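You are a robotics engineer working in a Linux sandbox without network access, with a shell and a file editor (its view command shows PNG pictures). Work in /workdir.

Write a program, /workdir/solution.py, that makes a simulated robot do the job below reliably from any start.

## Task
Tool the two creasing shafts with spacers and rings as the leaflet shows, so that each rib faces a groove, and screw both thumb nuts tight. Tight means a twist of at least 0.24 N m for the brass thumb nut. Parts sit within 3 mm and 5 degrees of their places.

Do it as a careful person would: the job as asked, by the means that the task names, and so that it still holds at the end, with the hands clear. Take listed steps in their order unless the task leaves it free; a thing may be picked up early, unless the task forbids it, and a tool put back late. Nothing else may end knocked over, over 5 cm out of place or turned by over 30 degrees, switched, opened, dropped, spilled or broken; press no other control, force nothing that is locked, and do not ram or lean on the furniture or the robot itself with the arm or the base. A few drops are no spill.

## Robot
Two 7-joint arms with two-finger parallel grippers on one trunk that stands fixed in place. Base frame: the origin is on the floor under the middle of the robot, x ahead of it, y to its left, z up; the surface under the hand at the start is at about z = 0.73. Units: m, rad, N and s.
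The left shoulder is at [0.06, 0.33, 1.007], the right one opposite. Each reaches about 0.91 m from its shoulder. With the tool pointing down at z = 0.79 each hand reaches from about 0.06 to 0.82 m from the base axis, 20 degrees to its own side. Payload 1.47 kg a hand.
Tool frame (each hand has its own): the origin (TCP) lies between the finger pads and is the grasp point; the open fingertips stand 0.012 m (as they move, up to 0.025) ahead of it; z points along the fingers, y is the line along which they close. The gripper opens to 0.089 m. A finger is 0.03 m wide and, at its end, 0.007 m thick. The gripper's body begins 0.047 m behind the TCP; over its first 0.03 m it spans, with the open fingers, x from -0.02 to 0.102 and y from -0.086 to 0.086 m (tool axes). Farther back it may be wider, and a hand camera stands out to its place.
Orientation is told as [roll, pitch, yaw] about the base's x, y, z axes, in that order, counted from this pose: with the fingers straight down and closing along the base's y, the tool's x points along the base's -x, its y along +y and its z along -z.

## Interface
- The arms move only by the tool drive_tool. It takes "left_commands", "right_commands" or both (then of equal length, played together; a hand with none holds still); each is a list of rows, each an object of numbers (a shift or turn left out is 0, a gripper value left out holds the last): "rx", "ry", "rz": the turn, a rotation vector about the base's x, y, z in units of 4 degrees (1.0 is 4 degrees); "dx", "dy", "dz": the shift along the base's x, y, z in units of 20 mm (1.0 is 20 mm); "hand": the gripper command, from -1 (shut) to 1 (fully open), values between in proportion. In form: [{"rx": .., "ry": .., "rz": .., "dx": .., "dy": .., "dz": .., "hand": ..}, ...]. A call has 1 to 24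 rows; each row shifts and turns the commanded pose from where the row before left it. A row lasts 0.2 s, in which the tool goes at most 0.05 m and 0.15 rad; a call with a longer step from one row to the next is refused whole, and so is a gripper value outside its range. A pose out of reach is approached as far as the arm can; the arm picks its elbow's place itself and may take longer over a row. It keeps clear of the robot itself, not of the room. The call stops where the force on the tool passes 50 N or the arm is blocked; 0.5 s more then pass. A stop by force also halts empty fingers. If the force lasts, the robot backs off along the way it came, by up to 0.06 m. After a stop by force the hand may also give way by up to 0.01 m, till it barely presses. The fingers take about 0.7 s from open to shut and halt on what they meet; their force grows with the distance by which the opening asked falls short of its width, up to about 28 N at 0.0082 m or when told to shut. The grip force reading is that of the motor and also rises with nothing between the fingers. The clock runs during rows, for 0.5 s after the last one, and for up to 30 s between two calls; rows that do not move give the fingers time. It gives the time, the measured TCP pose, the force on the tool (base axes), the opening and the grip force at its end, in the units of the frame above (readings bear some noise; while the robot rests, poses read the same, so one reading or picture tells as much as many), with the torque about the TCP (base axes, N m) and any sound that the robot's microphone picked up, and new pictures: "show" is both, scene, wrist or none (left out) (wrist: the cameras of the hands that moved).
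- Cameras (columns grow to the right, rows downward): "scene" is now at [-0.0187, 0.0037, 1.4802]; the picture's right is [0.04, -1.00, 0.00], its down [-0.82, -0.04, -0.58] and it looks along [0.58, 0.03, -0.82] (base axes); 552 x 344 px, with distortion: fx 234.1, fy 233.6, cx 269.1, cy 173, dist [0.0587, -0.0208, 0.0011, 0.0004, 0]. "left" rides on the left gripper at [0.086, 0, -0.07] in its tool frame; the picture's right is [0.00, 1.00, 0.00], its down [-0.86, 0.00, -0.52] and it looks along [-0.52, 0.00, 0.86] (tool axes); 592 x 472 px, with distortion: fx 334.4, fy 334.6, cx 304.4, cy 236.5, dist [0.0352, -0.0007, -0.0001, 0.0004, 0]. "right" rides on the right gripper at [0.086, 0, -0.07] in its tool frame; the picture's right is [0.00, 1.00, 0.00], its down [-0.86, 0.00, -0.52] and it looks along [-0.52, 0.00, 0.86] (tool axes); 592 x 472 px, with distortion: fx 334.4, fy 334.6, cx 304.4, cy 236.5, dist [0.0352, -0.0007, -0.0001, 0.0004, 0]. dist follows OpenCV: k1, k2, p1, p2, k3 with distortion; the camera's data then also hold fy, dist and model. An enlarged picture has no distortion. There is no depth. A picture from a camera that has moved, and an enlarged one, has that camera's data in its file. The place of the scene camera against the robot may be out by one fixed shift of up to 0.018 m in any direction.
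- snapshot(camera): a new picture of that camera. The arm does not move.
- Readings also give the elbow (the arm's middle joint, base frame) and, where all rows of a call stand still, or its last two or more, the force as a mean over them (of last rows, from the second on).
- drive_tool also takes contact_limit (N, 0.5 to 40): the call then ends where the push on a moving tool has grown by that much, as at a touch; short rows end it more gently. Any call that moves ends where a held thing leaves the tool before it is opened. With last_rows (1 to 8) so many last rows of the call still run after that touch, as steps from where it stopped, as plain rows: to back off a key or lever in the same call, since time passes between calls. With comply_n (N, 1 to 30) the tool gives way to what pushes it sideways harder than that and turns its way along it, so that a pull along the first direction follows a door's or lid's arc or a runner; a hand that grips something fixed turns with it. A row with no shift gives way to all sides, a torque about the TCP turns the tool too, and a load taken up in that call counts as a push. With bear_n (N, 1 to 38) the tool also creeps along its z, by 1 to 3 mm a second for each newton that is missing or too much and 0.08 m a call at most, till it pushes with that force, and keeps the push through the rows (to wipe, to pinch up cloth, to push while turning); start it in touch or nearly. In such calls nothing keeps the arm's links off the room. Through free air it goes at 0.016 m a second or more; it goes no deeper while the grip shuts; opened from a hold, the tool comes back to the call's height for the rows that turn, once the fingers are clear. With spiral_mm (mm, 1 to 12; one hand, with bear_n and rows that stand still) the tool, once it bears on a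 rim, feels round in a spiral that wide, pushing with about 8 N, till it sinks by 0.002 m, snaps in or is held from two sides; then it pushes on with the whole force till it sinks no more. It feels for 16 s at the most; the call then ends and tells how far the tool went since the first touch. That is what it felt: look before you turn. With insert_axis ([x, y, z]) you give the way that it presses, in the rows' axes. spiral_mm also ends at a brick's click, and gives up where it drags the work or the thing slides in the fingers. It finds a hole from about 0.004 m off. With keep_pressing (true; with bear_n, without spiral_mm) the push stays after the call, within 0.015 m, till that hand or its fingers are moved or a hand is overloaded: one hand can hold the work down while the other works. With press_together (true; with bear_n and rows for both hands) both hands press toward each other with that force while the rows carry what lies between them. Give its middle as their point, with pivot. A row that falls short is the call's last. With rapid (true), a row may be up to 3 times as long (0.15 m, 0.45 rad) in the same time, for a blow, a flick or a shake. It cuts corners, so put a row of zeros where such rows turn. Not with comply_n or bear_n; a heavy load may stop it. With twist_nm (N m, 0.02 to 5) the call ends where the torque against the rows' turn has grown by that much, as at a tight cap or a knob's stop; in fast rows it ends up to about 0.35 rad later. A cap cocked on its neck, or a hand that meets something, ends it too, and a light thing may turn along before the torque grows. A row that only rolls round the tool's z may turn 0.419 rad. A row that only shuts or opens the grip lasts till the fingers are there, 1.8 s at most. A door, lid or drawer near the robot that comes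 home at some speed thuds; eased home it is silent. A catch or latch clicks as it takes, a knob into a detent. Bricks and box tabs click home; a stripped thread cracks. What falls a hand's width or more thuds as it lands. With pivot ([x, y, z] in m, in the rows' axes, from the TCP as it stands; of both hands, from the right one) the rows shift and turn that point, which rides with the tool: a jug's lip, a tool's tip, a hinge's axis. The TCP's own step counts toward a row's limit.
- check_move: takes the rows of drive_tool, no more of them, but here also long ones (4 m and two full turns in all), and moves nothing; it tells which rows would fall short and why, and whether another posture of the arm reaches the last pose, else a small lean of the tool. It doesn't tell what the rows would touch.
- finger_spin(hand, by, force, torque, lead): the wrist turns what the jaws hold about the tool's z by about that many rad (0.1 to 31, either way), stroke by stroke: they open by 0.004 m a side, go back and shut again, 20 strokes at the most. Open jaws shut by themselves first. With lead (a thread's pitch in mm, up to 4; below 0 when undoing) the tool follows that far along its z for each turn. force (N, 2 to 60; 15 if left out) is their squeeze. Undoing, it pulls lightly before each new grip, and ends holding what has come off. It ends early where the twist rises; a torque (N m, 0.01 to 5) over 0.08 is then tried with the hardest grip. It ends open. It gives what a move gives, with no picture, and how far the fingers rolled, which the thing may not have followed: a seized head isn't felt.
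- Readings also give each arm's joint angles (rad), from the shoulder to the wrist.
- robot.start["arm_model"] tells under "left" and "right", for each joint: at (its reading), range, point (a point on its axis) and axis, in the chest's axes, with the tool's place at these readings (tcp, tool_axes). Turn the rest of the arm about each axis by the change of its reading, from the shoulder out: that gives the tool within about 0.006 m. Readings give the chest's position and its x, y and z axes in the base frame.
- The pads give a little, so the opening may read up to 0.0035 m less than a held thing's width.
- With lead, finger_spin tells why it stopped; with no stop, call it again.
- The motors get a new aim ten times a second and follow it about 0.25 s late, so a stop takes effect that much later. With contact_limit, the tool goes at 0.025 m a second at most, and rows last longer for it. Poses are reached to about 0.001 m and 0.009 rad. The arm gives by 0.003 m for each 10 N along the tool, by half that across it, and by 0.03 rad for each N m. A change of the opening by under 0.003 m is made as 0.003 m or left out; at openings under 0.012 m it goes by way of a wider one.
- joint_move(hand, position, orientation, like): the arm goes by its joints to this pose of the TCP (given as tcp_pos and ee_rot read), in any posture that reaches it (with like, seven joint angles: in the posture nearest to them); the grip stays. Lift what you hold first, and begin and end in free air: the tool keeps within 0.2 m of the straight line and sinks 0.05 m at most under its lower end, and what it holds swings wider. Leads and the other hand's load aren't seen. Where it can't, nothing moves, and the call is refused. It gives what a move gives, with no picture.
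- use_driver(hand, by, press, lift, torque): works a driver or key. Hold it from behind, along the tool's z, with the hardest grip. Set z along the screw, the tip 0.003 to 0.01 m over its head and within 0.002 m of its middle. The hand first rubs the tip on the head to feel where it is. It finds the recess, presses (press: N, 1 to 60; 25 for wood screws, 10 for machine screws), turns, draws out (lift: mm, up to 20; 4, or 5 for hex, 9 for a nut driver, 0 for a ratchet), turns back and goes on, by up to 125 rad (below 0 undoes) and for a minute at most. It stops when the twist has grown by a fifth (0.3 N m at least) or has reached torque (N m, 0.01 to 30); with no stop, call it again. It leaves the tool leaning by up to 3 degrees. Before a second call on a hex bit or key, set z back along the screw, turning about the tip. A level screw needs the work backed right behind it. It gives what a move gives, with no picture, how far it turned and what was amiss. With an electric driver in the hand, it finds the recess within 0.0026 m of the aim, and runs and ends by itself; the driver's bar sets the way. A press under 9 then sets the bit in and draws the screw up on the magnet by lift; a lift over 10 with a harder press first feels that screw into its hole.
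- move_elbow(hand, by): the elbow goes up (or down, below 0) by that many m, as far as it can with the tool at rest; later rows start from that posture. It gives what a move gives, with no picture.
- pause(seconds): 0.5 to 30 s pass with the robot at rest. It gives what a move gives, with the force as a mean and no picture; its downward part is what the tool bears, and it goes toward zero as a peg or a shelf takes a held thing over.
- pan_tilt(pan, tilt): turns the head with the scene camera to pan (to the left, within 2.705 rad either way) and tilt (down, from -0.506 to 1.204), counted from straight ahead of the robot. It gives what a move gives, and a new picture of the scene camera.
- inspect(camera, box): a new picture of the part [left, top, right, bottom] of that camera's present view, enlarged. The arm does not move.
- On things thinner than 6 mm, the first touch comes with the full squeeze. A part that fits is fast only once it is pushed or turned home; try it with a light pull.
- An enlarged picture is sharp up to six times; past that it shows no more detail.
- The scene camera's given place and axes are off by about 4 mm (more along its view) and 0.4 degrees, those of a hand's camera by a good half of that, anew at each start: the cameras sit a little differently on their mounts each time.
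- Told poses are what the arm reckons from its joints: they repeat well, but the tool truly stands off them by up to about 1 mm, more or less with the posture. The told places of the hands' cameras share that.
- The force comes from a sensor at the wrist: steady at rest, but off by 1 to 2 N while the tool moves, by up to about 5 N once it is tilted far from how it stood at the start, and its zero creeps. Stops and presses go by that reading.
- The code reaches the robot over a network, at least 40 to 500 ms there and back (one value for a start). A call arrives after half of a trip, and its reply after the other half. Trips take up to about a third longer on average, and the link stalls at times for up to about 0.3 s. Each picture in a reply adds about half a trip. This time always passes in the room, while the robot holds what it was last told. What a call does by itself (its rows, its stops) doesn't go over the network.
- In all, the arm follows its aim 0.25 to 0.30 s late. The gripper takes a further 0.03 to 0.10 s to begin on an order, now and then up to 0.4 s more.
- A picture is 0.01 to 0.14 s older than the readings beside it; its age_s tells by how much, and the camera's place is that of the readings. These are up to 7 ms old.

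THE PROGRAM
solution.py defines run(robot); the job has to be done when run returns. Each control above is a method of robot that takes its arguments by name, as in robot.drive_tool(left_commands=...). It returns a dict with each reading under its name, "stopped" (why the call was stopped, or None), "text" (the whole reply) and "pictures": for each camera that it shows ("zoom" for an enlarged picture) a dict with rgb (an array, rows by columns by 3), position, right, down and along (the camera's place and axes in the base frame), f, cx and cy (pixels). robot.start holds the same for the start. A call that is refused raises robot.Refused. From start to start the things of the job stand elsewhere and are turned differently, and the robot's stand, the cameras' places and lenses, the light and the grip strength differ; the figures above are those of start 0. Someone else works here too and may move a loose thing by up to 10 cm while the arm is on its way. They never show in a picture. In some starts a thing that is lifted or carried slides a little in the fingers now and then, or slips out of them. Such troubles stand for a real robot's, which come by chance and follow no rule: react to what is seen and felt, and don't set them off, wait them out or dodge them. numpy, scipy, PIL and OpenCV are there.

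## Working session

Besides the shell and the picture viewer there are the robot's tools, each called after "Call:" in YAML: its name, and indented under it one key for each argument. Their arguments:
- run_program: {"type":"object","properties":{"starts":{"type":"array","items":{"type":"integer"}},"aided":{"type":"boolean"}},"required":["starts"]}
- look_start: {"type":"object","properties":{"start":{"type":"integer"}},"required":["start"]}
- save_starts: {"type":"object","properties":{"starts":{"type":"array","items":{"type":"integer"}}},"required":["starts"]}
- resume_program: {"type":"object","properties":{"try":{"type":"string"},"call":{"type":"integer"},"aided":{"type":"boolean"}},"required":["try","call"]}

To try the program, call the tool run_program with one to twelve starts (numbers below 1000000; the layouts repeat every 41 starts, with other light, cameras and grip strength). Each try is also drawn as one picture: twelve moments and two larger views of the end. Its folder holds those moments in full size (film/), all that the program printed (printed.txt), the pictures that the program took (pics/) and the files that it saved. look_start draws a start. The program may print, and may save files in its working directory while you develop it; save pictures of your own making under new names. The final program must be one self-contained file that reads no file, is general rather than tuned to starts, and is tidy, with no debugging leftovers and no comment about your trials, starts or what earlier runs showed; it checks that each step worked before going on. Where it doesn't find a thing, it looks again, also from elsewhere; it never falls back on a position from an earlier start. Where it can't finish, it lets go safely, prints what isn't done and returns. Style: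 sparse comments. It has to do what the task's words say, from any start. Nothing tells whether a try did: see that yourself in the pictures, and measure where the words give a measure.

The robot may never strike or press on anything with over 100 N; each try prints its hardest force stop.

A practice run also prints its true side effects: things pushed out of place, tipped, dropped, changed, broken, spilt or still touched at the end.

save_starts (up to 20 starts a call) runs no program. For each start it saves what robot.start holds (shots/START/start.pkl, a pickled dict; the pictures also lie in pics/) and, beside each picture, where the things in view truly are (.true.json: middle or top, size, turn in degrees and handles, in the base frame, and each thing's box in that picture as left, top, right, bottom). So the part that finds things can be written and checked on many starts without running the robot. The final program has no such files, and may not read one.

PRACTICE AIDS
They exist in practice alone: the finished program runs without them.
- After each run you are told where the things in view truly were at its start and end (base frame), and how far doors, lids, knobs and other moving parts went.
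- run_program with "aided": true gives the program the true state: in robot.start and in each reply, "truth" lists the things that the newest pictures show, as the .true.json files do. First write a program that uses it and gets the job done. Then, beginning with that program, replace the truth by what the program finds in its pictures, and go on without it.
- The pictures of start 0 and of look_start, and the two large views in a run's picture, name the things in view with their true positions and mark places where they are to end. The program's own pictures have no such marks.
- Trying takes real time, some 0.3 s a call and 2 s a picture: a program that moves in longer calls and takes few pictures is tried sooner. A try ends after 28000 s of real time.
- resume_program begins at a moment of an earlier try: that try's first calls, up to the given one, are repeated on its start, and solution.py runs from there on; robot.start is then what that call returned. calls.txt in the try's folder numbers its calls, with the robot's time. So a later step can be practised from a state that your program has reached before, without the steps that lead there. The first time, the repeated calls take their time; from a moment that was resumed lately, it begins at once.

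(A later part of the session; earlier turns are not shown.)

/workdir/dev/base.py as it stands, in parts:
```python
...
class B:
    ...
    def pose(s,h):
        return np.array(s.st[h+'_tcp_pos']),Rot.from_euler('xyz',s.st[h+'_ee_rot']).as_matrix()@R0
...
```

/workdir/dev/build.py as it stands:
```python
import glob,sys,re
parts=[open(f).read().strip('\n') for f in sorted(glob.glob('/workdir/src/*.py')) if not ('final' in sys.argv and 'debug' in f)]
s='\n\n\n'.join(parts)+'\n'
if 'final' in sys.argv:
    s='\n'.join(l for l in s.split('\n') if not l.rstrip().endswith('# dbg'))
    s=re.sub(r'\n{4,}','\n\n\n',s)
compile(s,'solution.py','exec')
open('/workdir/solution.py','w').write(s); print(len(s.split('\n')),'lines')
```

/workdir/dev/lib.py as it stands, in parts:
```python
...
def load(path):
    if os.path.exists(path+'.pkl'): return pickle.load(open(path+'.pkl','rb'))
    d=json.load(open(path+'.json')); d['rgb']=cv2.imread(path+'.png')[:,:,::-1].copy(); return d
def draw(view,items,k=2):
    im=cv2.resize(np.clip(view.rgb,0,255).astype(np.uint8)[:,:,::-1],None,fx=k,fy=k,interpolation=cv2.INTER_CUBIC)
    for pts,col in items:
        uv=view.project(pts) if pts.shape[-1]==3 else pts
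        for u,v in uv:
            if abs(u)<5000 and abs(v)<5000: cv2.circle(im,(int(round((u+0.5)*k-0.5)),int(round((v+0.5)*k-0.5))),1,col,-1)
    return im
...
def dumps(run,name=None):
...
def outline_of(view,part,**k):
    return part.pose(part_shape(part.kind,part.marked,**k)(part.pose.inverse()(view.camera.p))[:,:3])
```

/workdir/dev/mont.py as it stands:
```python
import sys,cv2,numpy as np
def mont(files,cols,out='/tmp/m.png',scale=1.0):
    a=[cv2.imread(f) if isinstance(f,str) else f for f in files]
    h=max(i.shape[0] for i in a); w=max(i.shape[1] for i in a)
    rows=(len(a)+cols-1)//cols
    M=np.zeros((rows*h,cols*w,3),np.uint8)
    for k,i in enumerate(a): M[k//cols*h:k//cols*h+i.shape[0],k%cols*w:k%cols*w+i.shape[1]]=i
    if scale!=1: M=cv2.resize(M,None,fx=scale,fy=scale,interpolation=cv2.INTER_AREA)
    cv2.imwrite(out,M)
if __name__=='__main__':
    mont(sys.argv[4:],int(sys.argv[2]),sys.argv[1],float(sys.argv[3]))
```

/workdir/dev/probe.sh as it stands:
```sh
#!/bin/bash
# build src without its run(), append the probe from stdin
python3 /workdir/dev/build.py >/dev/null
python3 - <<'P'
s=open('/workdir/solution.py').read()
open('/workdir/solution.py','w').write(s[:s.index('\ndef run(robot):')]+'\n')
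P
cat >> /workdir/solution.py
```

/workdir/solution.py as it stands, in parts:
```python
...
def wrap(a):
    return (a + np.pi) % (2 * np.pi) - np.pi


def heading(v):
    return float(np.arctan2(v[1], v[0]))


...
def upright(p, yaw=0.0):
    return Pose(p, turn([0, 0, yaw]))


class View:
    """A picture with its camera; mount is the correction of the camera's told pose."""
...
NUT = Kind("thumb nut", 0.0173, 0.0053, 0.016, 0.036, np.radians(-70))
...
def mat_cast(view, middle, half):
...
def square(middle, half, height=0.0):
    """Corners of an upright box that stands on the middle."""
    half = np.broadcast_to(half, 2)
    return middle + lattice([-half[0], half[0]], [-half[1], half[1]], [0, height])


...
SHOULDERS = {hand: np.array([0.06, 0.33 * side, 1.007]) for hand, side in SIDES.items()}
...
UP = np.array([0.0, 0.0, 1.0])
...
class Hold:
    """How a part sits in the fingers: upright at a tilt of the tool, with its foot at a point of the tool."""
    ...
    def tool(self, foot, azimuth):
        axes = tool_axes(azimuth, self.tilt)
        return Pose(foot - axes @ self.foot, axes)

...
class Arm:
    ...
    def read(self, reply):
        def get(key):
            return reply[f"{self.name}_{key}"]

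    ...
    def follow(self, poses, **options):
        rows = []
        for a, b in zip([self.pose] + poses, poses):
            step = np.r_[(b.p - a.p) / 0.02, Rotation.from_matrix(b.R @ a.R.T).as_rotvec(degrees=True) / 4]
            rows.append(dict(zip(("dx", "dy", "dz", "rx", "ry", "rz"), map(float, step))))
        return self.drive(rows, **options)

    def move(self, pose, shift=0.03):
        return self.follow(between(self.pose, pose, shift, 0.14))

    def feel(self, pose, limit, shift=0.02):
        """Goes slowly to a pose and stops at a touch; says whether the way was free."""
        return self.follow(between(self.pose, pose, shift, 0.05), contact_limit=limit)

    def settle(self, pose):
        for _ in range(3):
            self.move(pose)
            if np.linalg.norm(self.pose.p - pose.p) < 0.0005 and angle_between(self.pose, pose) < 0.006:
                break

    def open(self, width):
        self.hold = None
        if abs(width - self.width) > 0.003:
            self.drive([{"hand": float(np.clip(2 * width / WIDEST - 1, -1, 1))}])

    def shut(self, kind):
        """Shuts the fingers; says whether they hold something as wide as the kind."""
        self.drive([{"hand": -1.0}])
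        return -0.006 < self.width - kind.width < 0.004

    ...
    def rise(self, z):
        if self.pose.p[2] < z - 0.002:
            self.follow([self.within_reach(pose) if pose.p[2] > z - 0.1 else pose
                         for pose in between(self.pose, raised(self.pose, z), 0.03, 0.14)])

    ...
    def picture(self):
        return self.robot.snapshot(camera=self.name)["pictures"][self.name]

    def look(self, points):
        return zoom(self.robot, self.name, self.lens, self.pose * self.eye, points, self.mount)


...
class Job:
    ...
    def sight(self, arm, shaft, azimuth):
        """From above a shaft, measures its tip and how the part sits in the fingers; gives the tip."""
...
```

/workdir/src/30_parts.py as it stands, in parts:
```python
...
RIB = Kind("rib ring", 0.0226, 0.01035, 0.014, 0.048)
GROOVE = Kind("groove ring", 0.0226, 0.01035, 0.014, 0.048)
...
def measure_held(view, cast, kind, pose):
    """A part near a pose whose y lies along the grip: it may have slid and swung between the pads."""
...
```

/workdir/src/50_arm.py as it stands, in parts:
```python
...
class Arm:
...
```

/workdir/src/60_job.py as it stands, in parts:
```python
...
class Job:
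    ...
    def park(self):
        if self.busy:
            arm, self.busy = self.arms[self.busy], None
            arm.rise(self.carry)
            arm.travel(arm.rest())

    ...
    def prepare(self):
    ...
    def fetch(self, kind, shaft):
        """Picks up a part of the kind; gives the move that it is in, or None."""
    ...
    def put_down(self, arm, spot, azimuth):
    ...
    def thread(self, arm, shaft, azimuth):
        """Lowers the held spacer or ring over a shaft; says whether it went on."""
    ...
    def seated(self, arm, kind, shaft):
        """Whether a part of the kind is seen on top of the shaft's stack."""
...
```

```bash
cd /workdir; tail -30 runs/008_start0/printed.txt | cut -c1-420; tail -5 runs/014_start0/calls.txt; for s in 39 2 17; do grep -E "^(stand|calib|touch)" runs/014_start$s/log.txt; tail -4 runs/014_start$s/log.txt| cut -c1-200; done
```

```text
go left [0.624 0.39  0.81 ] err [0.9 0.9 1. ] [-0.06 -0.1  -0.17] None 153.0 [0.3, 0.3, 0.4] 0.0547
go left [0.624  0.39   0.7623] err [-0.3 -0.4 -0.5] [0.   0.   0.29] None 154.3 [-0.2, 0.1, 0.5] 0.0547
(155.9, [0.6235, 0.3896, 0.7618], [0.0, 0.0, 1.005], [-0.1, 0.2, 0.0], [-0.01, -0.01, 0.0], 0.0346, 27.7, [-0.124, 0.602, 0.019, 1.833, -0.016, 0.707, -2.231], ["left joints allow a turn about the tool's z of: [1.396, -5.934]"])
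go left [0.624 0.39  0.96 ] err [-0.4 -0.1 -0.5] [ 0.01  0.33 -0.12] None 157.6 [0.2, 0.1, -0.5] 0.0346
go left [0.5369 0.2458 0.96  ] err [-0.4  0.3  0.5] [ 0.24 -0.15  0.11] None 159.1 [0.4, 0.2, -0.3] 0.0346
go left [0.4497 0.1015 0.9613] err [ 0.2 -0.1 -0.1] [-0.13  0.22  0.11] None 160.6 [0.2, 0.2, -0.6] 0.0346
(160.6, [0.4499, 0.1014, 0.9612], [0.002, 0.004, 1.002], [0.2, 0.2, -0.6], [-0.01, 0.03, -0.01], 0.0346, 28.0, [0.194, -0.052, 0.33, 2.114, 0.024, 1.079, -1.628], ["left joints allow a turn about the tool's z of: [1.396, -4.712]"]) [ 0.53 -0.05  0.    2.12  0.    1.08 -1.61]
go left [0.4497 0.1015 0.9193] err [-0.4  0.2 -0.6] [ 0.07 -0.32 -0.4 ] None 161.8 [-0.2, -0.3, -0.4] 0.0346
go left [0.4497 0.1015 0.8863] err [ 0.  -0.4 -0.2] [0.07 0.43 0.11] None 163.9 [-3.4, 0.5, 1.0] 0.0346
(163.9, [0.4497, 0.1011, 0.8861], [0.007, 0.003, 1.002], [-3.4, 0.5, 1.0], [-0.02, 0.13, 0.0], 0.0346, 28.0, [0.199, 0.054, 0.333, 2.227, -0.019, 0.873, -1.595], ["left joints allow a turn about the tool's z of: [1.396, -4.538]"])
go left [0.4497 0.1015 0.93  ] err [-0.2 -0.2 -0.5] [-0.36 -0.04  0.12] None 165.8 [0.2, 0.4, -0.7] 0.0496
go left [0.4497 0.1015 1.    ] err [0.3 0.6 0.2] [0.16 0.03 0.11] None 167.1 [0.6, 0.0, -0.3] 0.0496
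like [ 0.042 -0.067  0.     2.021  0.     1.188 -2.1  ]
(169.3, [0.5154, 0.3096, 0.9999], [0.003, -0.002, 1.002], [0.3, 0.3, -0.1], [-0.03, 0.03, 0.0], 0.0496, 0.1, [-0.017, -0.065, 0.063, 2.018, 0.0, 1.19, -2.096], [])
go left [0.515 0.311 0.81 ] err [-0.4  1.5  0.1] [-0.25 -0.18  0.11] None 171.8 [0.3, 0.1, 0.0] 0.0557
go left [0.515  0.311  0.7623] err [ 0.2 -0.5  0.5] [ 0.13 -0.01  0.  ] None 173.0 [0.3, 0.1, 0.3] 0.0557
(174.3, [0.5147, 0.3109, 0.7623], [0.001, -0.002, 1.0], [0.3, 0.1, 0.1], [-0.04, 0.04, -0.01], 0.0349, 28.4, [0.052, 0.321, -0.009, 2.304, 0.002, 0.517, -2.1], ["left joints allow a turn about the tool's z of: [1.745, -5.934]"])
go left [0.515 0.311 0.96 ] err [-0.2 -0.5 -0.5] [ 0.13 -0.01  0.  ] None 176.0 [0.2, 0.1, -1.4] 0.0349
go left [0.4824 0.2062 0.96  ] err [0.5 0.1 0.2] [-0.41 -0.01 -0.29] None 177.2 [0.2, 0.3, -1.4] 0.0349
go left [0.4497 0.1015 0.9613] err [-0.1  0.5  0.4] [0.03 0.05 0.  ] None 178.5 [0.3, 0.1, -1.4] 0.0349
(178.5, [0.4496, 0.102, 0.9617], [0.001, 0.0, 1.0], [0.3, 0.1, -1.4], [-0.01, 0.04, 0.0], 0.0349, 28.1, [0.269, -0.052, 0.257, 2.114, 0.014, 1.082, -1.623], ["left joints allow a turn about the tool's z of: [1.396, -4.538]"]) [ 0.53 -0.05  0.    2.12  0.    1.08 -1.61]
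go left [0.4497 0.1015 0.9193] err [ 0.3 -0.4 -0.1] [ 0.13 -0.01 -0.11] None 179.7 [0.2, 0.4, -1.3] 0.0349
go left [0.4497 0.1015 0.9043] err [-0.2 -0.4 10.6] [0.09 0.14 0.  ] stopped in row 5 (left hand): the force on the tool changed by as much as was asked; the commanded pose now lies on the row's line, as far along as the tool got 181.5 [-0.1, 0.3, -1.2] 0.0349
(181.5, [0.4495, 0.1011, 0.9149], [0.003, 0.0, 1.0], [-0.1, 0.3, -1.2], [-0.03, 0.01, 0.0], 0.0349, 27.5, [0.271, 0.003, 0.26, 2.194, -0.002, 0.948, -1.609], ["left joints allow a turn about the tool's z of: [1.396, -4.538]", "stopped in row 5 (left hand): the force on the tool changed by as much as was asked; the commanded pose now lies on the row's line, as far along as the tool got"])
(233.2, [0.4492, 0.102, 0.9123], [-0.004, -0.005, 1.567], [-0.2, 0.5, 0.2], [-0.06, -0.03, 0.0], 0.0525, 0.1, [0.271, 0.003, 0.262, 2.203, -0.009, 0.935, -1.035], ['fingers rolled: 12.008', 'strokes: 5'])
(286.1, [0.449, 0.101, 0.9099], [-0.021, -0.001, 2.129], [0.0, 0.5, -0.3], [-0.08, 0.0, 0.01], 0.0525, 0.1, [0.271, 0.002, 0.271, 2.213, -0.026, 0.918, -0.456], ['fingers rolled: 12.008', 'strokes: 6'])
(340.2, [0.449, 0.1008, 0.9077], [-0.023, 0.011, 2.696], [0.2, 0.5, -0.1], [-0.08, 0.03, 0.01], 0.0525, 0.0, [0.272, 0.005, 0.271, 2.217, -0.031, 0.913, 0.117], ['fingers rolled: 12.008', 'strokes: 6'])
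(368.5, [0.4488, 0.1008, 0.9073], [-0.028, -0.002, 2.239], [0.3, 0.4, -0.2], [-0.06, 0.05, 0.01], 0.0525, 0.1, [0.265, 0.005, 0.278, 2.218, -0.037, 0.911, -0.337], ['fingers rolled: 4.485', 'strokes: 4', 'stopped: the twist at the wrist rose to the torque asked for'])
go left [0.4497 0.1015 0.93  ] err [ 0.3  0.1 -0.2] [0. 0. 0.] None 369.7 [0.1, 0.3, -0.3] 0.0525
go left [0.4497 0.1015 1.    ] err [-0.4  0.1 -0.3] [-0.   -0.    0.11] None 371.1 [0.1, 0.5, -0.5] 0.0525
382 628.7 s drive_tool
383 630.0 s drive_tool
384 632.1 s drive_tool
385 633.2 s pause
386 638.7 s drive_tool
stand [0.6777 0.1156 0.7665] 136.9 0.82 leaflet [0.823 0.113 0.735]
calibrated left [-0.5  1.2  2.  -3.6  0.4 -0.3] [0.6816 0.1134 0.755 ] 137.17 0.92
touch [0.491 0.015 0.735] True 0.7365471772623765
calibrated right [-0.2 -0.8 -5.4  0.5 -1.8 -0.5] [0.6797 0.1133 0.7565] 137.21 0.91
plan thumb nut groove left [0.71  0.44  0.733] tilt 0.0 az 2.27 2.27 spot None cost 0.8
  close [-0.7  1.4  3.6] 1.0 0.0 -0.0
  held 0.0353 [-0.   0.  26.3] [-0.4  0.8 26.1]
NUT
stand [ 0.6958 -0.0976  0.7631] -89.4 0.85 leaflet [ 0.825 -0.095  0.735]
calibrated right [ 0.2  0.9 -0.6 -1.  -1.5 -1.1] [ 0.6958 -0.0973  0.755 ] -89.46 0.93
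touch [0.551 0.018 0.735] True 0.7363471772623765
calibrated left [ 0.9 -1.3  2.1  0.9 -1.  -0.7] [ 0.696  -0.0961  0.7563] -89.54 0.92
plan thumb nut groove right [ 0.521 -0.459  0.733] tilt 0.0 az 0.87 2.79 spot None cost 1.2
  close [0.9 0.5 2.7] 1.0 0.01 0.0
  held 0.036 [-0.   0.  26.3] [ 0.5  0.2 26.3]
NUT
stand [ 0.4266 -0.1118  0.7712] -0.3 0.82 leaflet [ 0.584 -0.207  0.735]
calibrated right [-0.4  0.8 -4.2 -2.7  2.1  1.7] [ 0.4233 -0.1124  0.755 ] -0.49 0.88
touch [0.38  0.007 0.735] True 0.7364471772623765
calibrated left [-1.4 -0.5 -3.  -5.9  1.7  1.4] [ 0.4236 -0.1135  0.7564] -0.65 0.85
plan thumb nut groove right [0.42  0.112 0.733] tilt 0.0 az 4.71 9.25 spot None cost 0.8
  close [ 0.2 -1.2  3.1] 1.0 0.01 -0.0
  held 0.0347 [-0.   0.  26.3] [ 0.7  0.1 26.4]
NUT
```

```bash
cd /workdir; cat dev/lay.py | head -30; python3 - <<'E'
import json,glob
f=sorted(glob.glob('shots/0/pics/*.true.json'))[0]
d=json.load(open(f)); print(f); print(json.dumps(d)[:1500])
E
grep -n "finger_spin" runs/008_start0/solution.py
```

```text
import numpy as np,json
def truth(s):
    T={}
    for c in ('scene','left','right'):
        for t in json.load(open(f'/workdir/shots/{s}/pics/000_{c}.true.json'))['things']:
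            T[(t['name'],tuple(t['centre']))]=t
    return list(T.values())
shots/0/pics/000_left.true.json
{"time_s": 0.0, "things": [{"name": "creasing shaft stand", "centre": [0.51, 0.112, 0.813], "size": [0.24, 0.09, 0.154], "yaw": 10.0, "tilt": 0, "foot_top_z": [0.736, 0.89], "box": [40, 72, 234, 299]}, {"name": "red spacer", "centre": [0.452, 0.298, 0.742], "size": [0.035, 0.035, 0.012], "yaw": 160.0, "tilt": 0, "foot_top_z": [0.736, 0.748], "box": [317, 130, 351, 165]}, {"name": "rib ring", "centre": [0.324, 0.355, 0.743], "size": [0.048, 0.048, 0.014], "yaw": 140.0, "tilt": 0, "foot_top_z": [0.736, 0.75], "box": [380, -8, 442, 30]}, {"name": "green spacer", "centre": [0.612, 0.327, 0.751], "size": [0.035, 0.035, 0.03], "yaw": 60.0, "tilt": 0, "foot_top_z": [0.736, 0.766], "box": [337, 258, 367, 294]}, {"name": "rib ring", "centre": [0.544, 0.224, 0.743], "size": [0.048, 0.048, 0.014], "yaw": -100.0, "tilt": 0, "foot_top_z": [0.736, 0.75], "box": [246, 206, 289, 245]}, {"name": "blue spacer", "centre": [0.391, 0.237, 0.746], "size": [0.035, 0.035, 0.02], "yaw": -149.0, "tilt": 0, "foot_top_z": [0.736, 0.756], "box": [253, 62, 291, 105]}, {"name": "rib ring", "centre": [0.411, 0.411, 0.743], "size": [0.048, 0.048, 0.014], "yaw": -166.0, "tilt": 0, "foot_top_z": [0.736, 0.75], "box": [426, 77, 482, 133]}, {"name": "red spacer", "centre": [0.624, 0.39, 0.742], "size": [0.035, 0.035, 0.012], "yaw": -114.0, "tilt": 0, "foot_top_z": [0.736, 0.748], "box": [384, 266, 412, 292]}, {"name": "red spacer", "centre": [0.633, -0.109, 0.742], "size": [0.035, 0.035, 0.012], "yaw": 96.0, "ti
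79:                r=b.call('finger_spin',hand=h,by=12,force=30,torque=0.3,lead=1.5)
```

```bash
cd /workdir; cat > dev/proxy.py <<'E'
class Proxy:
    def __init__(self, robot):
        self._r = robot
        pics = {}
        for c in ("left", "right", "scene"):
            r = robot.snapshot(camera=c); pics[c] = r["pictures"][c]
        self.start = dict(r); self.start["pictures"] = pics
    def __getattr__(self, k): return getattr(self._r, k)
def true_things(reply, name, near=None):
    T = reply.get("truth") or []
    if isinstance(T, dict): T = T.get("things", sum([v["things"] if isinstance(v, dict) else v for v in T.values()], []))
    T = [t for t in T if name in t["name"]]
    if near is not None: T = [t for t in T if np.linalg.norm(np.array(t["centre"][:2]) - near[:2]) < 0.03]
    return [(t["centre"], t["yaw"], t["tilt"]) for t in T]
E
(cat dev/proxy.py; cat <<'E'
def run(robot):
    robot = Proxy(robot)
    job = Job(robot); b = job.bench
    b.level = 0.7362; b.stand = upright([0.5108, 0.1105, 0.7562], np.radians(9.6)); b.leaflet = upright([0.675, 0.063, 0.736])
    b.stacks = {"rib": 0.116, "groove": 0.116}
    arm = job.arms["left"]; job.busy = "left"
    arm.mount = np.array([0.2, -0.4, -0.2, -2.7, -0.3, -0.3]) / 1000 - np.r_[arm.eye.R.T @ (0.0012 * UP), 0, 0, 0]
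    arm.cast = mat_cast(View(arm.picture()), np.r_[arm.pose.p[:2], 0.736], (0.1, 0.1))
    arm.hold = Hold(NUT, 0.0, np.array([0, 0, 0.0259]))
    shaft = "groove"
    az0 = heading(b.shaft(shaft, 0) - SHOULDERS["left"])
    az = az0 + 2.6
    tip = job.sight(arm, shaft, az)
    hold = arm.hold
    def state(tag):
        r = robot.snapshot(camera="left")
        print(tag, round(r["time_s"], 1), "foot", ((arm.pose(hold.foot) - tip) * 1000).round(1), "az", round(wrap(arm.pose.yaw - az0), 3), arm.force, arm.torque, arm.width, (arm.stopped or "")[:30], true_things(r, "nut", tip), [x[1] for x in true_things(r, "ring", tip)])
    def brief(tag):
        print(tag, round(arm.time, 1), "foot", ((arm.pose(hold.foot) - tip) * 1000).round(1), "az", round(wrap(arm.pose.yaw - az0), 3), arm.force, arm.torque, arm.width, (arm.stopped or "")[:30])
    arm.settle(hold.tool(tip + 0.006 * UP, az)); state("above")
    arm.feel(hold.tool(tip - 0.008 * UP, az), 3, 0.001); state("touch")
    z = arm.pose(hold.foot)[2]
    z0 = z
    lead = 0.0025 / (2 * np.pi)
    def stroke(z, a0, a1, step, **o):
        n = int(np.ceil(abs(a1 - a0) / step))
        return arm.follow([hold.tool(np.r_[tip[:2], z + (a - a0) * lead], a) for a in np.linspace(a0, a1, n + 1)[1:]], **o)
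    done = False
    for k in range(10):
        for a0 in (2.6, 1.3, 0, -1.3):
            ok = stroke(z, az0 + a0, az0 + a0 - 1.3, 0.14 if z > 0.8745 else 0.04, twist_nm=0.06)
            z -= 1.3 * lead
            brief("  s%d" % k)
            if not ok: done = True; break
        state("stroke")
        if done: break
        if k == 0:
            arm.move(hold.tool(np.r_[tip[:2], z + 0.002], az0 - 2.6)); brief("pull")
            arm.move(hold.tool(np.r_[tip[:2], z], az0 - 2.6)); brief("back")
        arm.open(0.045); state("open")
        arm.follow([hold.tool(np.r_[tip[:2], z], az0 + a) for a in np.linspace(-2.6, 2.6, 15)[1:]], rapid=True); brief("ret")
        arm.shut(NUT); brief("shut")
    for k in range(30):
        a = arm.pose.yaw
        arm.follow([hold.tool(arm.pose(hold.foot), a - 0.015 * i) for i in (1, 2)]); brief("tight")
        if abs(arm.torque[2]) > 0.34: break
    state("end")
    r = robot.pause(seconds=1); arm.read(r); brief("pause")
    arm.open(0.05); state("open")
    arm.rise(0.96); state("up")
    arm.look(square(tip - 0.03 * UP, 0.03, 0.04))
E
) | dev/probe.sh; tail -3 solution.py
```

```text
    arm.open(0.05); state("open")
    arm.rise(0.96); state("up")
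    arm.look(square(tip - 0.03 * UP, 0.03, 0.04))
```

Call:
resume_program:
  try: "runs/014_start0"
  call: 385
  aided: true

```text
start 0: the program crashed; ended at 634 s after 3 calls; force stops 0; side effects: cr nut0 is still touched; picture: runs/015_start0/film.png
truly, at the start (base frame, m): creasing shaft stand middle [0.51, 0.112, 0.813], turned 10.0 degrees; red spacer middle [0.452, 0.298, 0.742], turned 160.0 degrees; rib ring middle [0.324, 0.355, 0.743], turned 140.0 degrees; green spacer middle [0.612, 0.327, 0.751], turned 60.0 degrees; rib ring middle [0.544, 0.224, 0.743], turned -100.0 degrees; blue spacer middle [0.391, 0.237, 0.746], turned -149.0 degrees; rib ring middle [0.411, 0.411, 0.743], turned -166.0 degrees; red spacer middle [0.624, 0.39, 0.742], turned -114.0 degrees; red spacer middle [0.633, -0.109, 0.742], turned 96.0 degrees; groove ring middle [0.578, -0.25, 0.743], turned 103.0 degrees; green spacer middle [0.353, -0.278, 0.751], turned 27.0 degrees; groove ring middle [0.357, -0.141, 0.743], turned -96.0 degrees; blue spacer middle [0.519, -0.313, 0.746], turned 14.0 degrees; groove ring middle [0.679, -0.208, 0.743], turned 29.0 degrees; red spacer middle [0.499, -0.006, 0.742], turned -89.0 degrees; brass thumb nut middle [0.515, 0.311, 0.744], turned 162.0 degrees
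truly, at the end (base frame, m): creasing shaft stand middle [0.51, 0.112, 0.813], turned 10.0 degrees; rib ring middle [0.449, 0.101, 0.853], turned 10.0 degrees; green spacer middle [0.449, 0.102, 0.797], turned 59.0 degrees; rib ring middle [0.449, 0.101, 0.775], turned 5.0 degrees; blue spacer middle [0.449, 0.102, 0.836], turned -147.0 degrees; rib ring middle [0.449, 0.101, 0.819], turned 12.0 degrees; red spacer middle [0.449, 0.101, 0.866], turned -107.0 degrees; red spacer middle [0.572, 0.122, 0.866], turned 23.0 degrees; groove ring middle [0.571, 0.122, 0.819], turned 13.0 degrees; green spacer middle [0.572, 0.122, 0.797], turned 26.0 degrees; groove ring middle [0.571, 0.123, 0.775], turned 7.0 degrees; blue spacer middle [0.571, 0.123, 0.836], turned 18.0 degrees; groove ring middle [0.571, 0.122, 0.853], turned 12.0 degrees; red spacer middle [0.449, 0.101, 0.762], turned -89.0 degrees; brass thumb nut middle [0.515, 0.311, 0.94], turned 162.0 degrees; brass thumb nut middle [0.426, -0.323, 0.744], turned -51.0 degrees
Traceback (most recent call last):
  File "solution.py", line 1385, in run
    job = Job(robot); b = job.bench
  File "solution.py", line 1097, in __init__
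    self.arms = {name: Arm(robot, name) for name in HANDS}
                       ~~~^^^^^^^^^^^^^
  File "solution.py", line 956, in __init__
    self.read(robot.start)
    ~~~~~~~~~^^^^^^^^^^^^^
  File "solution.py", line 964, in read
    self.pose = Pose(get("tcp_pos"), Rotation.from_euler("xyz", get("ee_rot")).as_matrix() @ FINGERS_DOWN)
                     ~~~^^^^^^^^^^^
  File "solution.py", line 962, in get
    return reply[f"{self.name}_{key}"]
           ~~~~~^^^^^^^^^^^^^^^^^^^^^^
KeyError: 'left_tcp_pos'
```

```bash
cd /workdir; python3 - <<'E'
s=open('dev/proxy.py').read()
s=s.replace('self.start = dict(r);','self.start = dict(robot.pause(seconds=0.5));')
open('dev/proxy.py','w').write(s)
s=open('solution.py').read()
s=s.replace('self.start = dict(r);','self.start = dict(robot.pause(seconds=0.5));')
s=s.replace('print(tag, round(r["time_s"], 1), "foot"','print(tag, round(arm.time, 1), "foot"')
open('solution.py','w').write(s)
E
grep -n "robot.pause(seconds=0.5))" solution.py
```

```text
1375:        self.start = dict(robot.pause(seconds=0.5)); self.start["pictures"] = pics
```

Call:
resume_program:
  try: "runs/014_start0"
  call: 385
  aided: true

```text
start 0: the program ran to its end; ended at 777 s after 92 calls; force stops 0; side effects: none; picture: runs/016_start0/film.png
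truly, at the start (base frame, m): creasing shaft stand middle [0.51, 0.112, 0.813], turned 10.0 degrees; red spacer middle [0.452, 0.298, 0.742], turned 160.0 degrees; rib ring middle [0.324, 0.355, 0.743], turned 140.0 degrees; green spacer middle [0.612, 0.327, 0.751], turned 60.0 degrees; rib ring middle [0.544, 0.224, 0.743], turned -100.0 degrees; blue spacer middle [0.391, 0.237, 0.746], turned -149.0 degrees; rib ring middle [0.411, 0.411, 0.743], turned -166.0 degrees; red spacer middle [0.624, 0.39, 0.742], turned -114.0 degrees; red spacer middle [0.633, -0.109, 0.742], turned 96.0 degrees; groove ring middle [0.578, -0.25, 0.743], turned 103.0 degrees; green spacer middle [0.353, -0.278, 0.751], turned 27.0 degrees; groove ring middle [0.357, -0.141, 0.743], turned -96.0 degrees; blue spacer middle [0.519, -0.313, 0.746], turned 14.0 degrees; groove ring middle [0.679, -0.208, 0.743], turned 29.0 degrees; red spacer middle [0.499, -0.006, 0.742], turned -89.0 degrees; brass thumb nut middle [0.515, 0.311, 0.744], turned 162.0 degrees
truly, at the end (base frame, m): creasing shaft stand middle [0.511, 0.112, 0.813], turned 10.0 degrees; rib ring middle [0.45, 0.101, 0.853], turned 11.0 degrees; green spacer middle [0.45, 0.102, 0.797], turned 59.0 degrees; rib ring middle [0.45, 0.101, 0.775], turned 5.0 degrees; blue spacer middle [0.45, 0.102, 0.836], turned -147.0 degrees; rib ring middle [0.45, 0.101, 0.819], turned 12.0 degrees; red spacer middle [0.449, 0.101, 0.866], turned -107.0 degrees; red spacer middle [0.572, 0.123, 0.866], turned 21.0 degrees; groove ring middle [0.572, 0.123, 0.819], turned 14.0 degrees; green spacer middle [0.572, 0.123, 0.797], turned 26.0 degrees; groove ring middle [0.572, 0.123, 0.775], turned 7.0 degrees; blue spacer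 middle [0.572, 0.124, 0.836], turned 19.0 degrees; groove ring middle [0.572, 0.123, 0.853], turned 12.0 degrees; red spacer middle [0.45, 0.101, 0.762], turned -88.0 degrees; brass thumb nut middle [0.572, 0.123, 0.883], turned 15.0 degrees; brass thumb nut middle [0.426, -0.323, 0.744], turned -51.0 degrees
t 748.9 foot [  0.9  -2.5 -16.3] az 2.269 [-2.9  0.9  0.3] [-0.07  0.05  0.06] 0.0358 
tight 750.0 foot [  0.8  -2.6 -16.3] az 2.241 [-2.9  0.9  0.2] [-0.09  0.04  0.06] 0.0358 
tight 751.1 foot [  0.7  -2.6 -16.3] az 2.213 [-2.8  1.2  0.3] [-0.1   0.05  0.06] 0.0358 
tight 752.1 foot [  0.6  -2.6 -16.3] az 2.178 [-2.7  1.2  0.4] [-0.07  0.08  0.06] 0.0358 
tight 753.2 foot [  0.5  -2.7 -16.3] az 2.15 [-2.6  1.5  0.3] [-0.09  0.05  0.05] 0.0358 
tight 754.3 foot [  0.4  -2.7 -16.6] az 2.122 [-2.9  1.7  0.5] [-0.08  0.03  0.05] 0.0358 
tight 755.4 foot [  0.2  -2.6 -16.6] az 2.094 [-2.8  1.3  0.5] [-0.05  0.02  0.06] 0.0358 
tight 756.4 foot [  0.1  -2.7 -16.7] az 2.058 [-2.3  0.9  0.3] [-0.03  0.07  0.05] 0.0358 
tight 757.5 foot [ -0.   -2.7 -16.7] az 2.033 [-3.1  1.5  0.8] [-0.1   0.04  0.05] 0.0358 
tight 758.6 foot [ -0.2  -2.7 -16.7] az 2.0 [-1.9  0.6  0.4] [-0.07  0.35  0.06] 0.0358 
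tight 759.7 foot [ -0.2  -2.6 -16.7] az 1.969 [-4.6  1.5  1.3] [-0.11  0.31  0.06] 0.0358 
tight 760.7 foot [ -0.3  -2.7 -16.7] az 1.939 [-4.3  1.3  1.3] [-0.09  0.33  0.06] 0.0358 
tight 761.8 foot [ -0.5  -2.7 -16.7] az 1.911 [-4.3  1.5  1.4] [-0.07  0.32  0.06] 0.0358 
tight 762.9 foot [ -0.4  -2.8 -16.8] az 1.881 [-4.2  1.9  1.4] [-0.11  0.47  0.06] 0.0358 
tight 764.0 foot [ -0.5  -2.8 -16.8] az 1.852 [-4.6  1.9  1.3] [-0.1   0.33  0.06] 0.0358 
tight 765.0 foot [ -0.5  -2.8 -16.8] az 1.822 [-4.7  2.   1.3] [-0.14  0.31  0.06] 0.0358 
tight 766.1 foot [ -0.6  -2.7 -16.8] az 1.792 [-4.8  1.4  1.5] [-0.09  0.33  0.05] 0.0358 
tight 767.2 foot [ -0.7  -2.7 -16.9] az 1.761 [-5.7  1.4  1.4] [-0.08  0.08  0.06] 0.0358 
tight 768.3 foot [ -0.8  -2.7 -16.9] az 1.729 [-4.8  1.5  1.4] [-0.14  0.3   0.06] 0.0358 
tight 769.3 foot [ -1.   -2.6 -16.9] az 1.698 [-7.3  1.7  2. ] [-0.06  0.28  0.07] 0.0355 
tight 770.4 foot [ -1.1  -2.7 -16.9] az 1.669 [-4.6  1.4  1.2] [-0.07  0.33  0.07] 0.0355 
tight 771.5 foot [ -1.1  -2.5 -16.9] az 1.639 [-6.9  2.   2.1] [0.03 0.25 0.07] 0.0355 
end 771.5 foot [ -1.1  -2.5 -16.9] az 1.639 [-6.9  2.   2.1] [0.03 0.25 0.07] 0.0355  [([0.572, 0.123, 0.883], 15.0, 0)] [14.0, 7.0, 12.0]
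pause 773.3 foot [ -1.1  -2.5 -16.9] az 1.639 [-6.9  2.1  2.3] [0.02 0.25 0.06] 0.0355 
open 774.8 foot [ -1.1  -2.5 -16.9] az 1.639 [ 0.8  0.3 -0.4] [-0.07  0.11  0.02] 0.0499  [([0.572, 0.123, 0.883], 15.0, 0)] [14.0, 7.0, 12.0]
up 776.2 foot [ 1.6 -2.1 44.1] az 1.639 [ 0.8  0.4 -0.6] [-0.08  0.12  0.01] 0.0499  [([0.572, 0.123, 0.883], 15.0, 0)] [14.0, 7.0, 12.0]
```

```bash
cd /workdir; grep -v "^tight" runs/016_start0/printed.txt | cut -c1-170; cat runs/016_start0/log.txt | cut -c1-250; ls runs/016_start0/pics | tail -3
```

```text
above 640.8 foot [-0.4 -0.4  5.6] az 2.606 [ 0.7  0.5 -1.7] [-0.09  0.1   0.02] 0.0352  [([0.571, 0.123, 0.904], 169.0, 0)] [13.0, 7.0, 12.0]
touch 644.4 foot [-0.5  0.  -9. ] az 2.597 [ 1.  -0.1 -1.6] [-0.11  0.12  0.02] 0.0352  [([0.571, 0.123, 0.889], 169.0, 0)] [13.0, 7.0, 12.0]
  s0 647.7 foot [ -0.8   0.5 -10.3] az 1.295 [-2.2  0.1 -2.6] [0.   0.12 0.06] 0.0349 
  s0 650.4 foot [ -0.4   1.2 -10.6] az 0.0 [-3.5  2.3 -2.5] [0.11 0.04 0.06] 0.0349 
  s0 653.1 foot [  0.4   0.7 -10.9] az -1.295 [-4.9  2.9 -2.1] [0.12 0.04 0.05] 0.0349 
  s0 655.8 foot [  0.5  -0.1 -11.3] az -2.598 [-2.9  2.7 -2.6] [-0.13  0.08  0.07] 0.0349 
stroke 655.8 foot [  0.5  -0.1 -11.3] az -2.598 [-2.9  2.7 -2.6] [-0.13  0.08  0.07] 0.0349  [([0.571, 0.123, 0.887], -127.0, 0)] [13.0, 7.0, 12.0]
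pull 656.9 foot [  0.5  -0.1 -11.3] az -2.605 [-1.7  1.9 -6.7] [-0.14  0.03  0.06] 0.0349 
back 657.8 foot [  0.5  -0.1 -11.2] az -2.597 [ 2.7  2.5 -7.7] [ 0.11  0.09 -0.01] 0.0349 
open 659.7 foot [  0.6  -0.1 -11.1] az -2.597 [ 0.6  0.7 -0.4] [-0.11  0.09  0.01] 0.0451  [([0.571, 0.123, 0.887], -127.0, 0)] [13.0, 7.0, 12.0]
ret 663.3 foot [-1.1 -2.7 -8.1] az 2.599 [ 0.7  0.8 -0.4] [-0.13  0.12  0.03] 0.0451 
shut 664.6 foot [ 0.1 -0.6 -7.7] az 2.597 [ 3.2  1.7 -0.5] [-0.11  0.12  0.01] 0.0349 
  s1 668.4 foot [-1.1 -0.  -8.1] az 1.3 [-2.2  3.4  6.8] [-0.06  0.22  0.06] 0.0349 
  s1 671.1 foot [-0.7  1.2 -8.8] az 0.005 [-5.9  6.6 14.7] [0.11 0.22 0.05] 0.0349 
  s1 674.2 foot [  0.5  -1.2 -12.8] az -1.305 [-5.2  6.6 14.8] [0.07 0.31 0.08] 0.0349 
  s1 676.9 foot [ -1.2  -0.1 -13.5] az -2.597 [-7.3  7.1 16.4] [-0.04  0.29  0.07] 0.0349 
stroke 676.9 foot [ -1.2  -0.1 -13.5] az -2.597 [-7.3  7.1 16.4] [-0.04  0.29  0.07] 0.0349  [([0.571, 0.122, 0.886], -66.0, 0)] [13.0, 7.0, 12.0]
open 678.5 foot [ -1.2  -0.1 -13.5] az -2.599 [ 0.9  0.7 -0.6] [-0.12  0.14  0.03] 0.0451  [([0.571, 0.122, 0.886], -66.0, 0)] [13.0, 7.0, 12.0]
ret 682.2 foot [  1.   -0.2 -21.5] az 2.6 [ 0.7  0.7 -0.7] [-0.11  0.11  0.03] 0.0451 
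shut 683.8 foot [  0.3  -1.1 -21.2] az 2.593 [-2.   1.1  0.1] [-0.12  0.1   0.04] 0.0349 
  s2 687.8 foot [ -1.3  -0.5 -21.3] az 1.3 [  2.5  -3.3 -11.7] [-0.16  0.11  0.06] 0.0349 
  s2 690.4 foot [ -1.5   1.8 -21.1] az -0.001 [  3.5  -3.1 -20.9] [ 0.02 -0.02  0.06] 0.0349 
  s2 693.1 foot [  0.4   1.9 -13.1] az -1.304 [ -0.9   3.1 -24.3] [ 0.02 -0.04  0.06] 0.0349 
  s2 696.2 foot [  0.7   0.8 -13.1] az -2.595 [ -1.7   4.8 -21. ] [-0.03  0.15  0.06] 0.0349 
stroke 696.2 foot [  0.7   0.8 -13.1] az -2.595 [ -1.7   4.8 -21. ] [-0.03  0.15  0.06] 0.0349  [([0.571, 0.123, 0.885], -6.0, 0)] [14.0, 7.0, 12.0]
open 698.4 foot [  1.    0.7 -12.9] az -2.597 [ 0.6  0.6 -0.6] [-0.1   0.1   0.03] 0.0451  [([0.571, 0.123, 0.885], -6.0, 0)] [14.0, 7.0, 12.0]
ret 702.0 foot [ 1.  -4.1 -6.1] az 2.6 [ 0.5  0.7 -0.8] [-0.11  0.09  0.01] 0.0451 
shut 703.7 foot [ 2.4 -3.  -5.9] az 2.606 [4.3 1.4 0.1] [-0.16  0.16  0.03] 0.0358 
  s3 708.8 foot [-2.6 -2.1 -8.7] az 1.297 [-8.2  2.8 13.7] [0.   0.29 0.09] 0.0358 
  s3 711.4 foot [ -0.2   1.7 -19. ] az 0.002 [-5.6  4.  10.4] [-0.05  0.2   0.04] 0.0355 
  s3 721.8 foot [  0.5   0.8 -19.4] az -1.304 [-7.6  5.6  6.8] [-0.07  0.12  0.06] 0.0355 
  s3 730.9 foot [  0.2   0.3 -19.9] az -2.604 [-3.5  5.6  2.2] [0.05 0.15 0.07] 0.0355 
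stroke 730.9 foot [  0.2   0.3 -19.9] az -2.604 [-3.5  5.6  2.2] [0.05 0.15 0.07] 0.0355  [([0.572, 0.123, 0.884], 68.0, 0)] [14.0, 7.0, 12.0]
open 732.6 foot [  0.3   0.4 -19.9] az -2.604 [ 0.7  0.3 -0.5] [-0.06  0.1   0.03] 0.0448  [([0.572, 0.123, 0.884], 68.0, 0)] [14.0, 7.0, 12.0]
ret 736.2 foot [  1.4  -2.6 -16.3] az 2.597 [ 0.7  0.2 -0.5] [-0.05  0.1   0.01] 0.0448 
shut 737.9 foot [  2.   -2.3 -16.1] az 2.597 [0.5 1.1 2. ] [-0.08  0.13  0.02] 0.0358 
  s4 739.1 foot [  1.8  -2.3 -16.2] az 2.534 [1.8 0.1 0. ] [-0.06  0.12 -0.03] 0.0358 stopped in row 3 (left hand): 
stroke 739.1 foot [  1.8  -2.3 -16.2] az 2.534 [1.8 0.1 0. ] [-0.06  0.12 -0.03] 0.0358 stopped in row 3 (left hand):  [([0.572, 0.123, 0.884], 65.0, 0)] [14.0, 7.0, 12.0
end 771.5 foot [ -1.1  -2.5 -16.9] az 1.639 [-6.9  2.   2.1] [0.03 0.25 0.07] 0.0355  [([0.572, 0.123, 0.883], 15.0, 0)] [14.0, 7.0, 12.0]
pause 773.3 foot [ -1.1  -2.5 -16.9] az 1.639 [-6.9  2.1  2.3] [0.02 0.25 0.06] 0.0355 
open 774.8 foot [ -1.1  -2.5 -16.9] az 1.639 [ 0.8  0.3 -0.4] [-0.07  0.11  0.02] 0.0499  [([0.572, 0.123, 0.883], 15.0, 0)] [14.0, 7.0, 12.0]
up 776.2 foot [ 1.6 -2.1 44.1] az 1.639 [ 0.8  0.4 -0.6] [-0.08  0.12  0.01] 0.0499  [([0.572, 0.123, 0.883], 15.0, 0)] [14.0, 7.0, 12.0]
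  sight part 1.0 [-0.9 -0.5  0.3] tilt 0.0 spin 0.0 False tip 0.69 [-0.4  1.4  0. ]
  stop left [0.5731 0.121  0.9004] [1.8 0.1 0. ] [-0.06  0.12 -0.03] 0.0358 ['stopped in row 3 (left hand): the torque grew by the amount asked; the commanded pose is now the measured one']
528_left.png
529_zoom.json
529_zoom.png
```

```bash
cd /workdir; cat > dev/m11.py <<'E'
import sys; sys.path.insert(0,'/workdir/dev')
from lib import *
ims=[]
for run,idx in (('014_start0',[3,10]),('014_start17',[3,4,7]),('014_start2',[7])):
    D=list(dumps(run,'measure_held'))
    for i in idx:
        view,cast,kind,pose=D[i][1]
        p=measure_held(view,cast,kind,pose)
        print(run,i,kind.name,round(p.support,2),np.degrees(p.pose.yaw).round(1),view.file)
        ims.append(cv2.resize(draw(view,[(outline_of(view,p),(0,0,255))],1),(592,472)))
cv2.imwrite('pics/a.png',np.vstack([np.hstack(ims[:3]),np.hstack(ims[3:6])]))
E
python3 dev/m11.py
```

```text
014_start0 3 rib ring 0.91 18.4 /workdir/runs/014_start0/pics/134_zoom
014_start0 10 groove ring 0.92 2.8 /workdir/runs/014_start0/pics/330_zoom
014_start17 3 rib ring 0.95 -4.5 /workdir/runs/014_start17/pics/139_zoom
014_start17 4 rib ring 0.91 -1.3 /workdir/runs/014_start17/pics/148_zoom
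014_start17 7 groove ring 0.86 7.3 /workdir/runs/014_start17/pics/222_zoom
014_start2 7 rib ring 0.94 -81.5 /workdir/runs/014_start2/pics/257_zoom
```

View /workdir/pics/a.png

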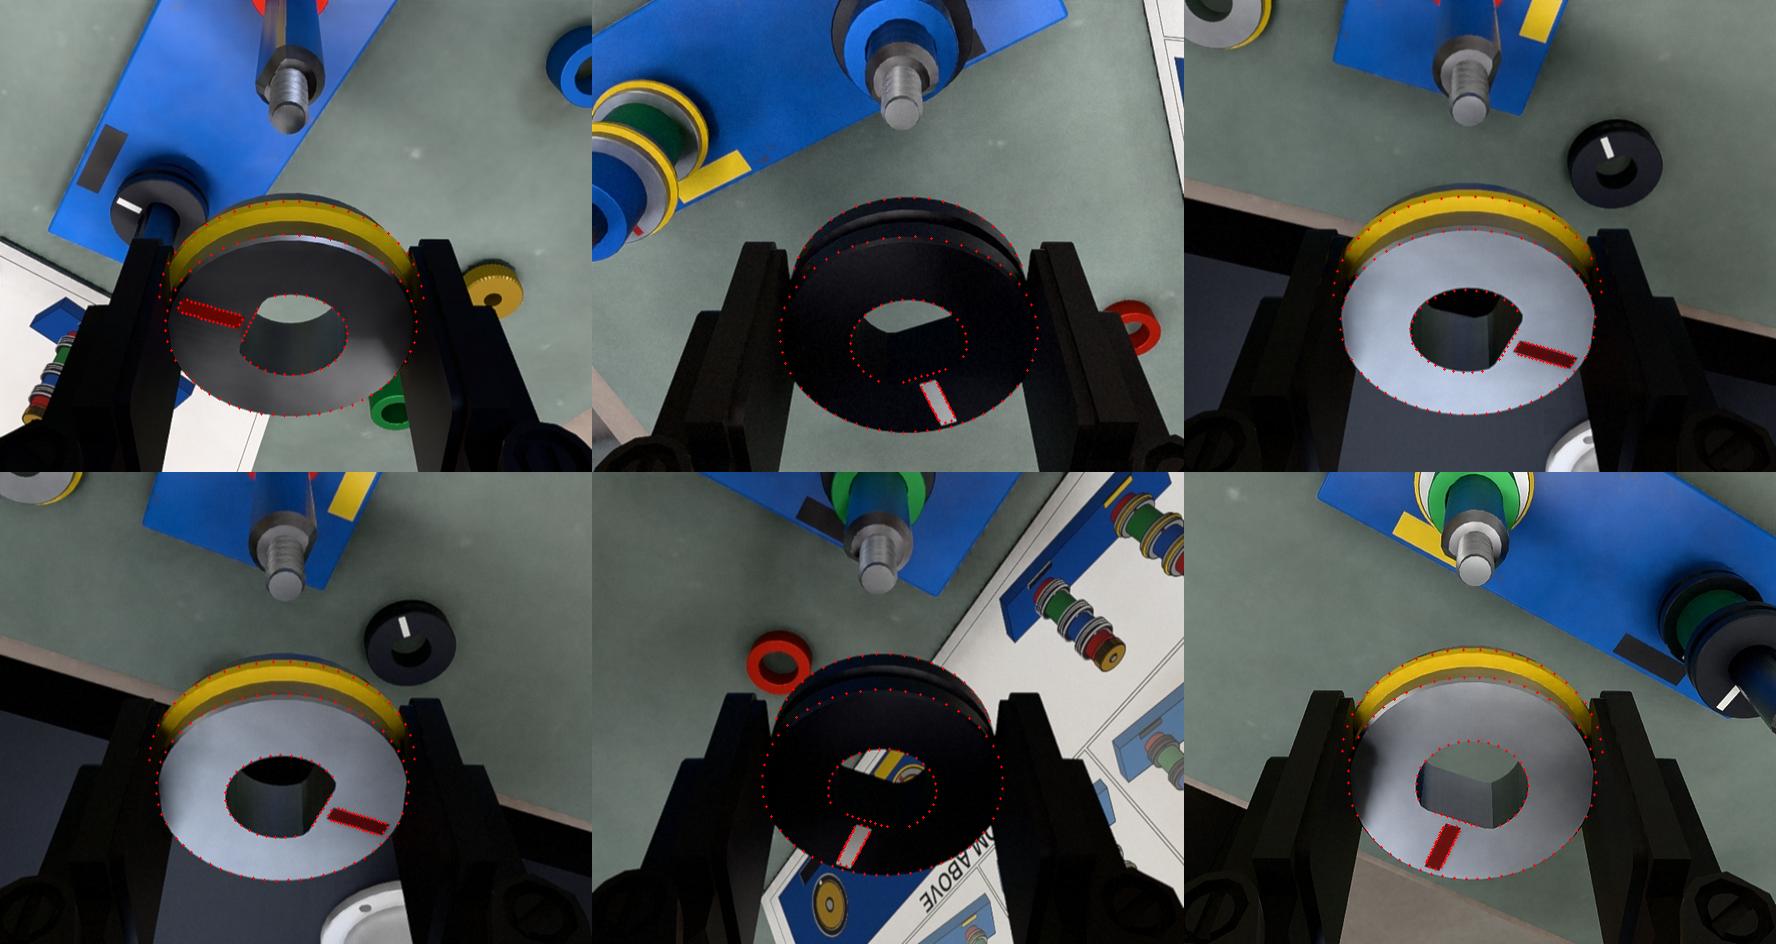

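```bash
cd /workdir
(cat dev/proxy.py; cat <<'E'
def run(robot):
    job = Job(robot); b = job.bench
    job.prepare()
    T = {}
    def note(tag, arm, near):
        r = robot.snapshot(camera=arm.name)
        rings = true_things(r, "ring", near)
        ring = min(rings, key=lambda t: abs(t[0][2] - near[2])) if rings else None
        print("   ", tag, ring, "tool", round(np.degrees(arm.pose.yaw), 1), "w", arm.width, arm.torque[2], arm.force)
    shut = Arm.shut
    def shut2(arm, kind):
        note("before", arm, arm.pose.p - 0.02 * UP); ok = shut(arm, kind); note("shut  ", arm, arm.pose.p - 0.02 * UP); return ok
    Arm.shut = shut2
    print("stand", np.degrees(b.stand.yaw))
    for kind, shaft in [(RIB, "rib"), (GROOVE, "groove")] * 3:
        print(kind.name)
        move = job.fetch(kind, shaft)
        while move.spot is not None:
            job.put_down(job.arms[move.hand], move.spot, move.give); move = job.fetch(kind, shaft)
        arm = job.arms[move.hand]
        note("lifted", arm, arm.pose.p - 0.02 * UP)
        job.thread(arm, shaft, move.give)
        print("    spin", round(np.degrees(arm.hold.spin) % 45, 1))
        note("deep  ", arm, arm.pose.p - 0.02 * UP)
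        arm.open(kind.width + 0.012)
        top = b.shaft(shaft, b.stacks[shaft] + 0.007)
        note("open  ", arm, top)
        job.seated(arm, kind, shaft)
        note("after ", arm, top)
        b.stacks[shaft] += kind.height
    job.park()
E
) | dev/probe.sh
```

```text
(no output)
```

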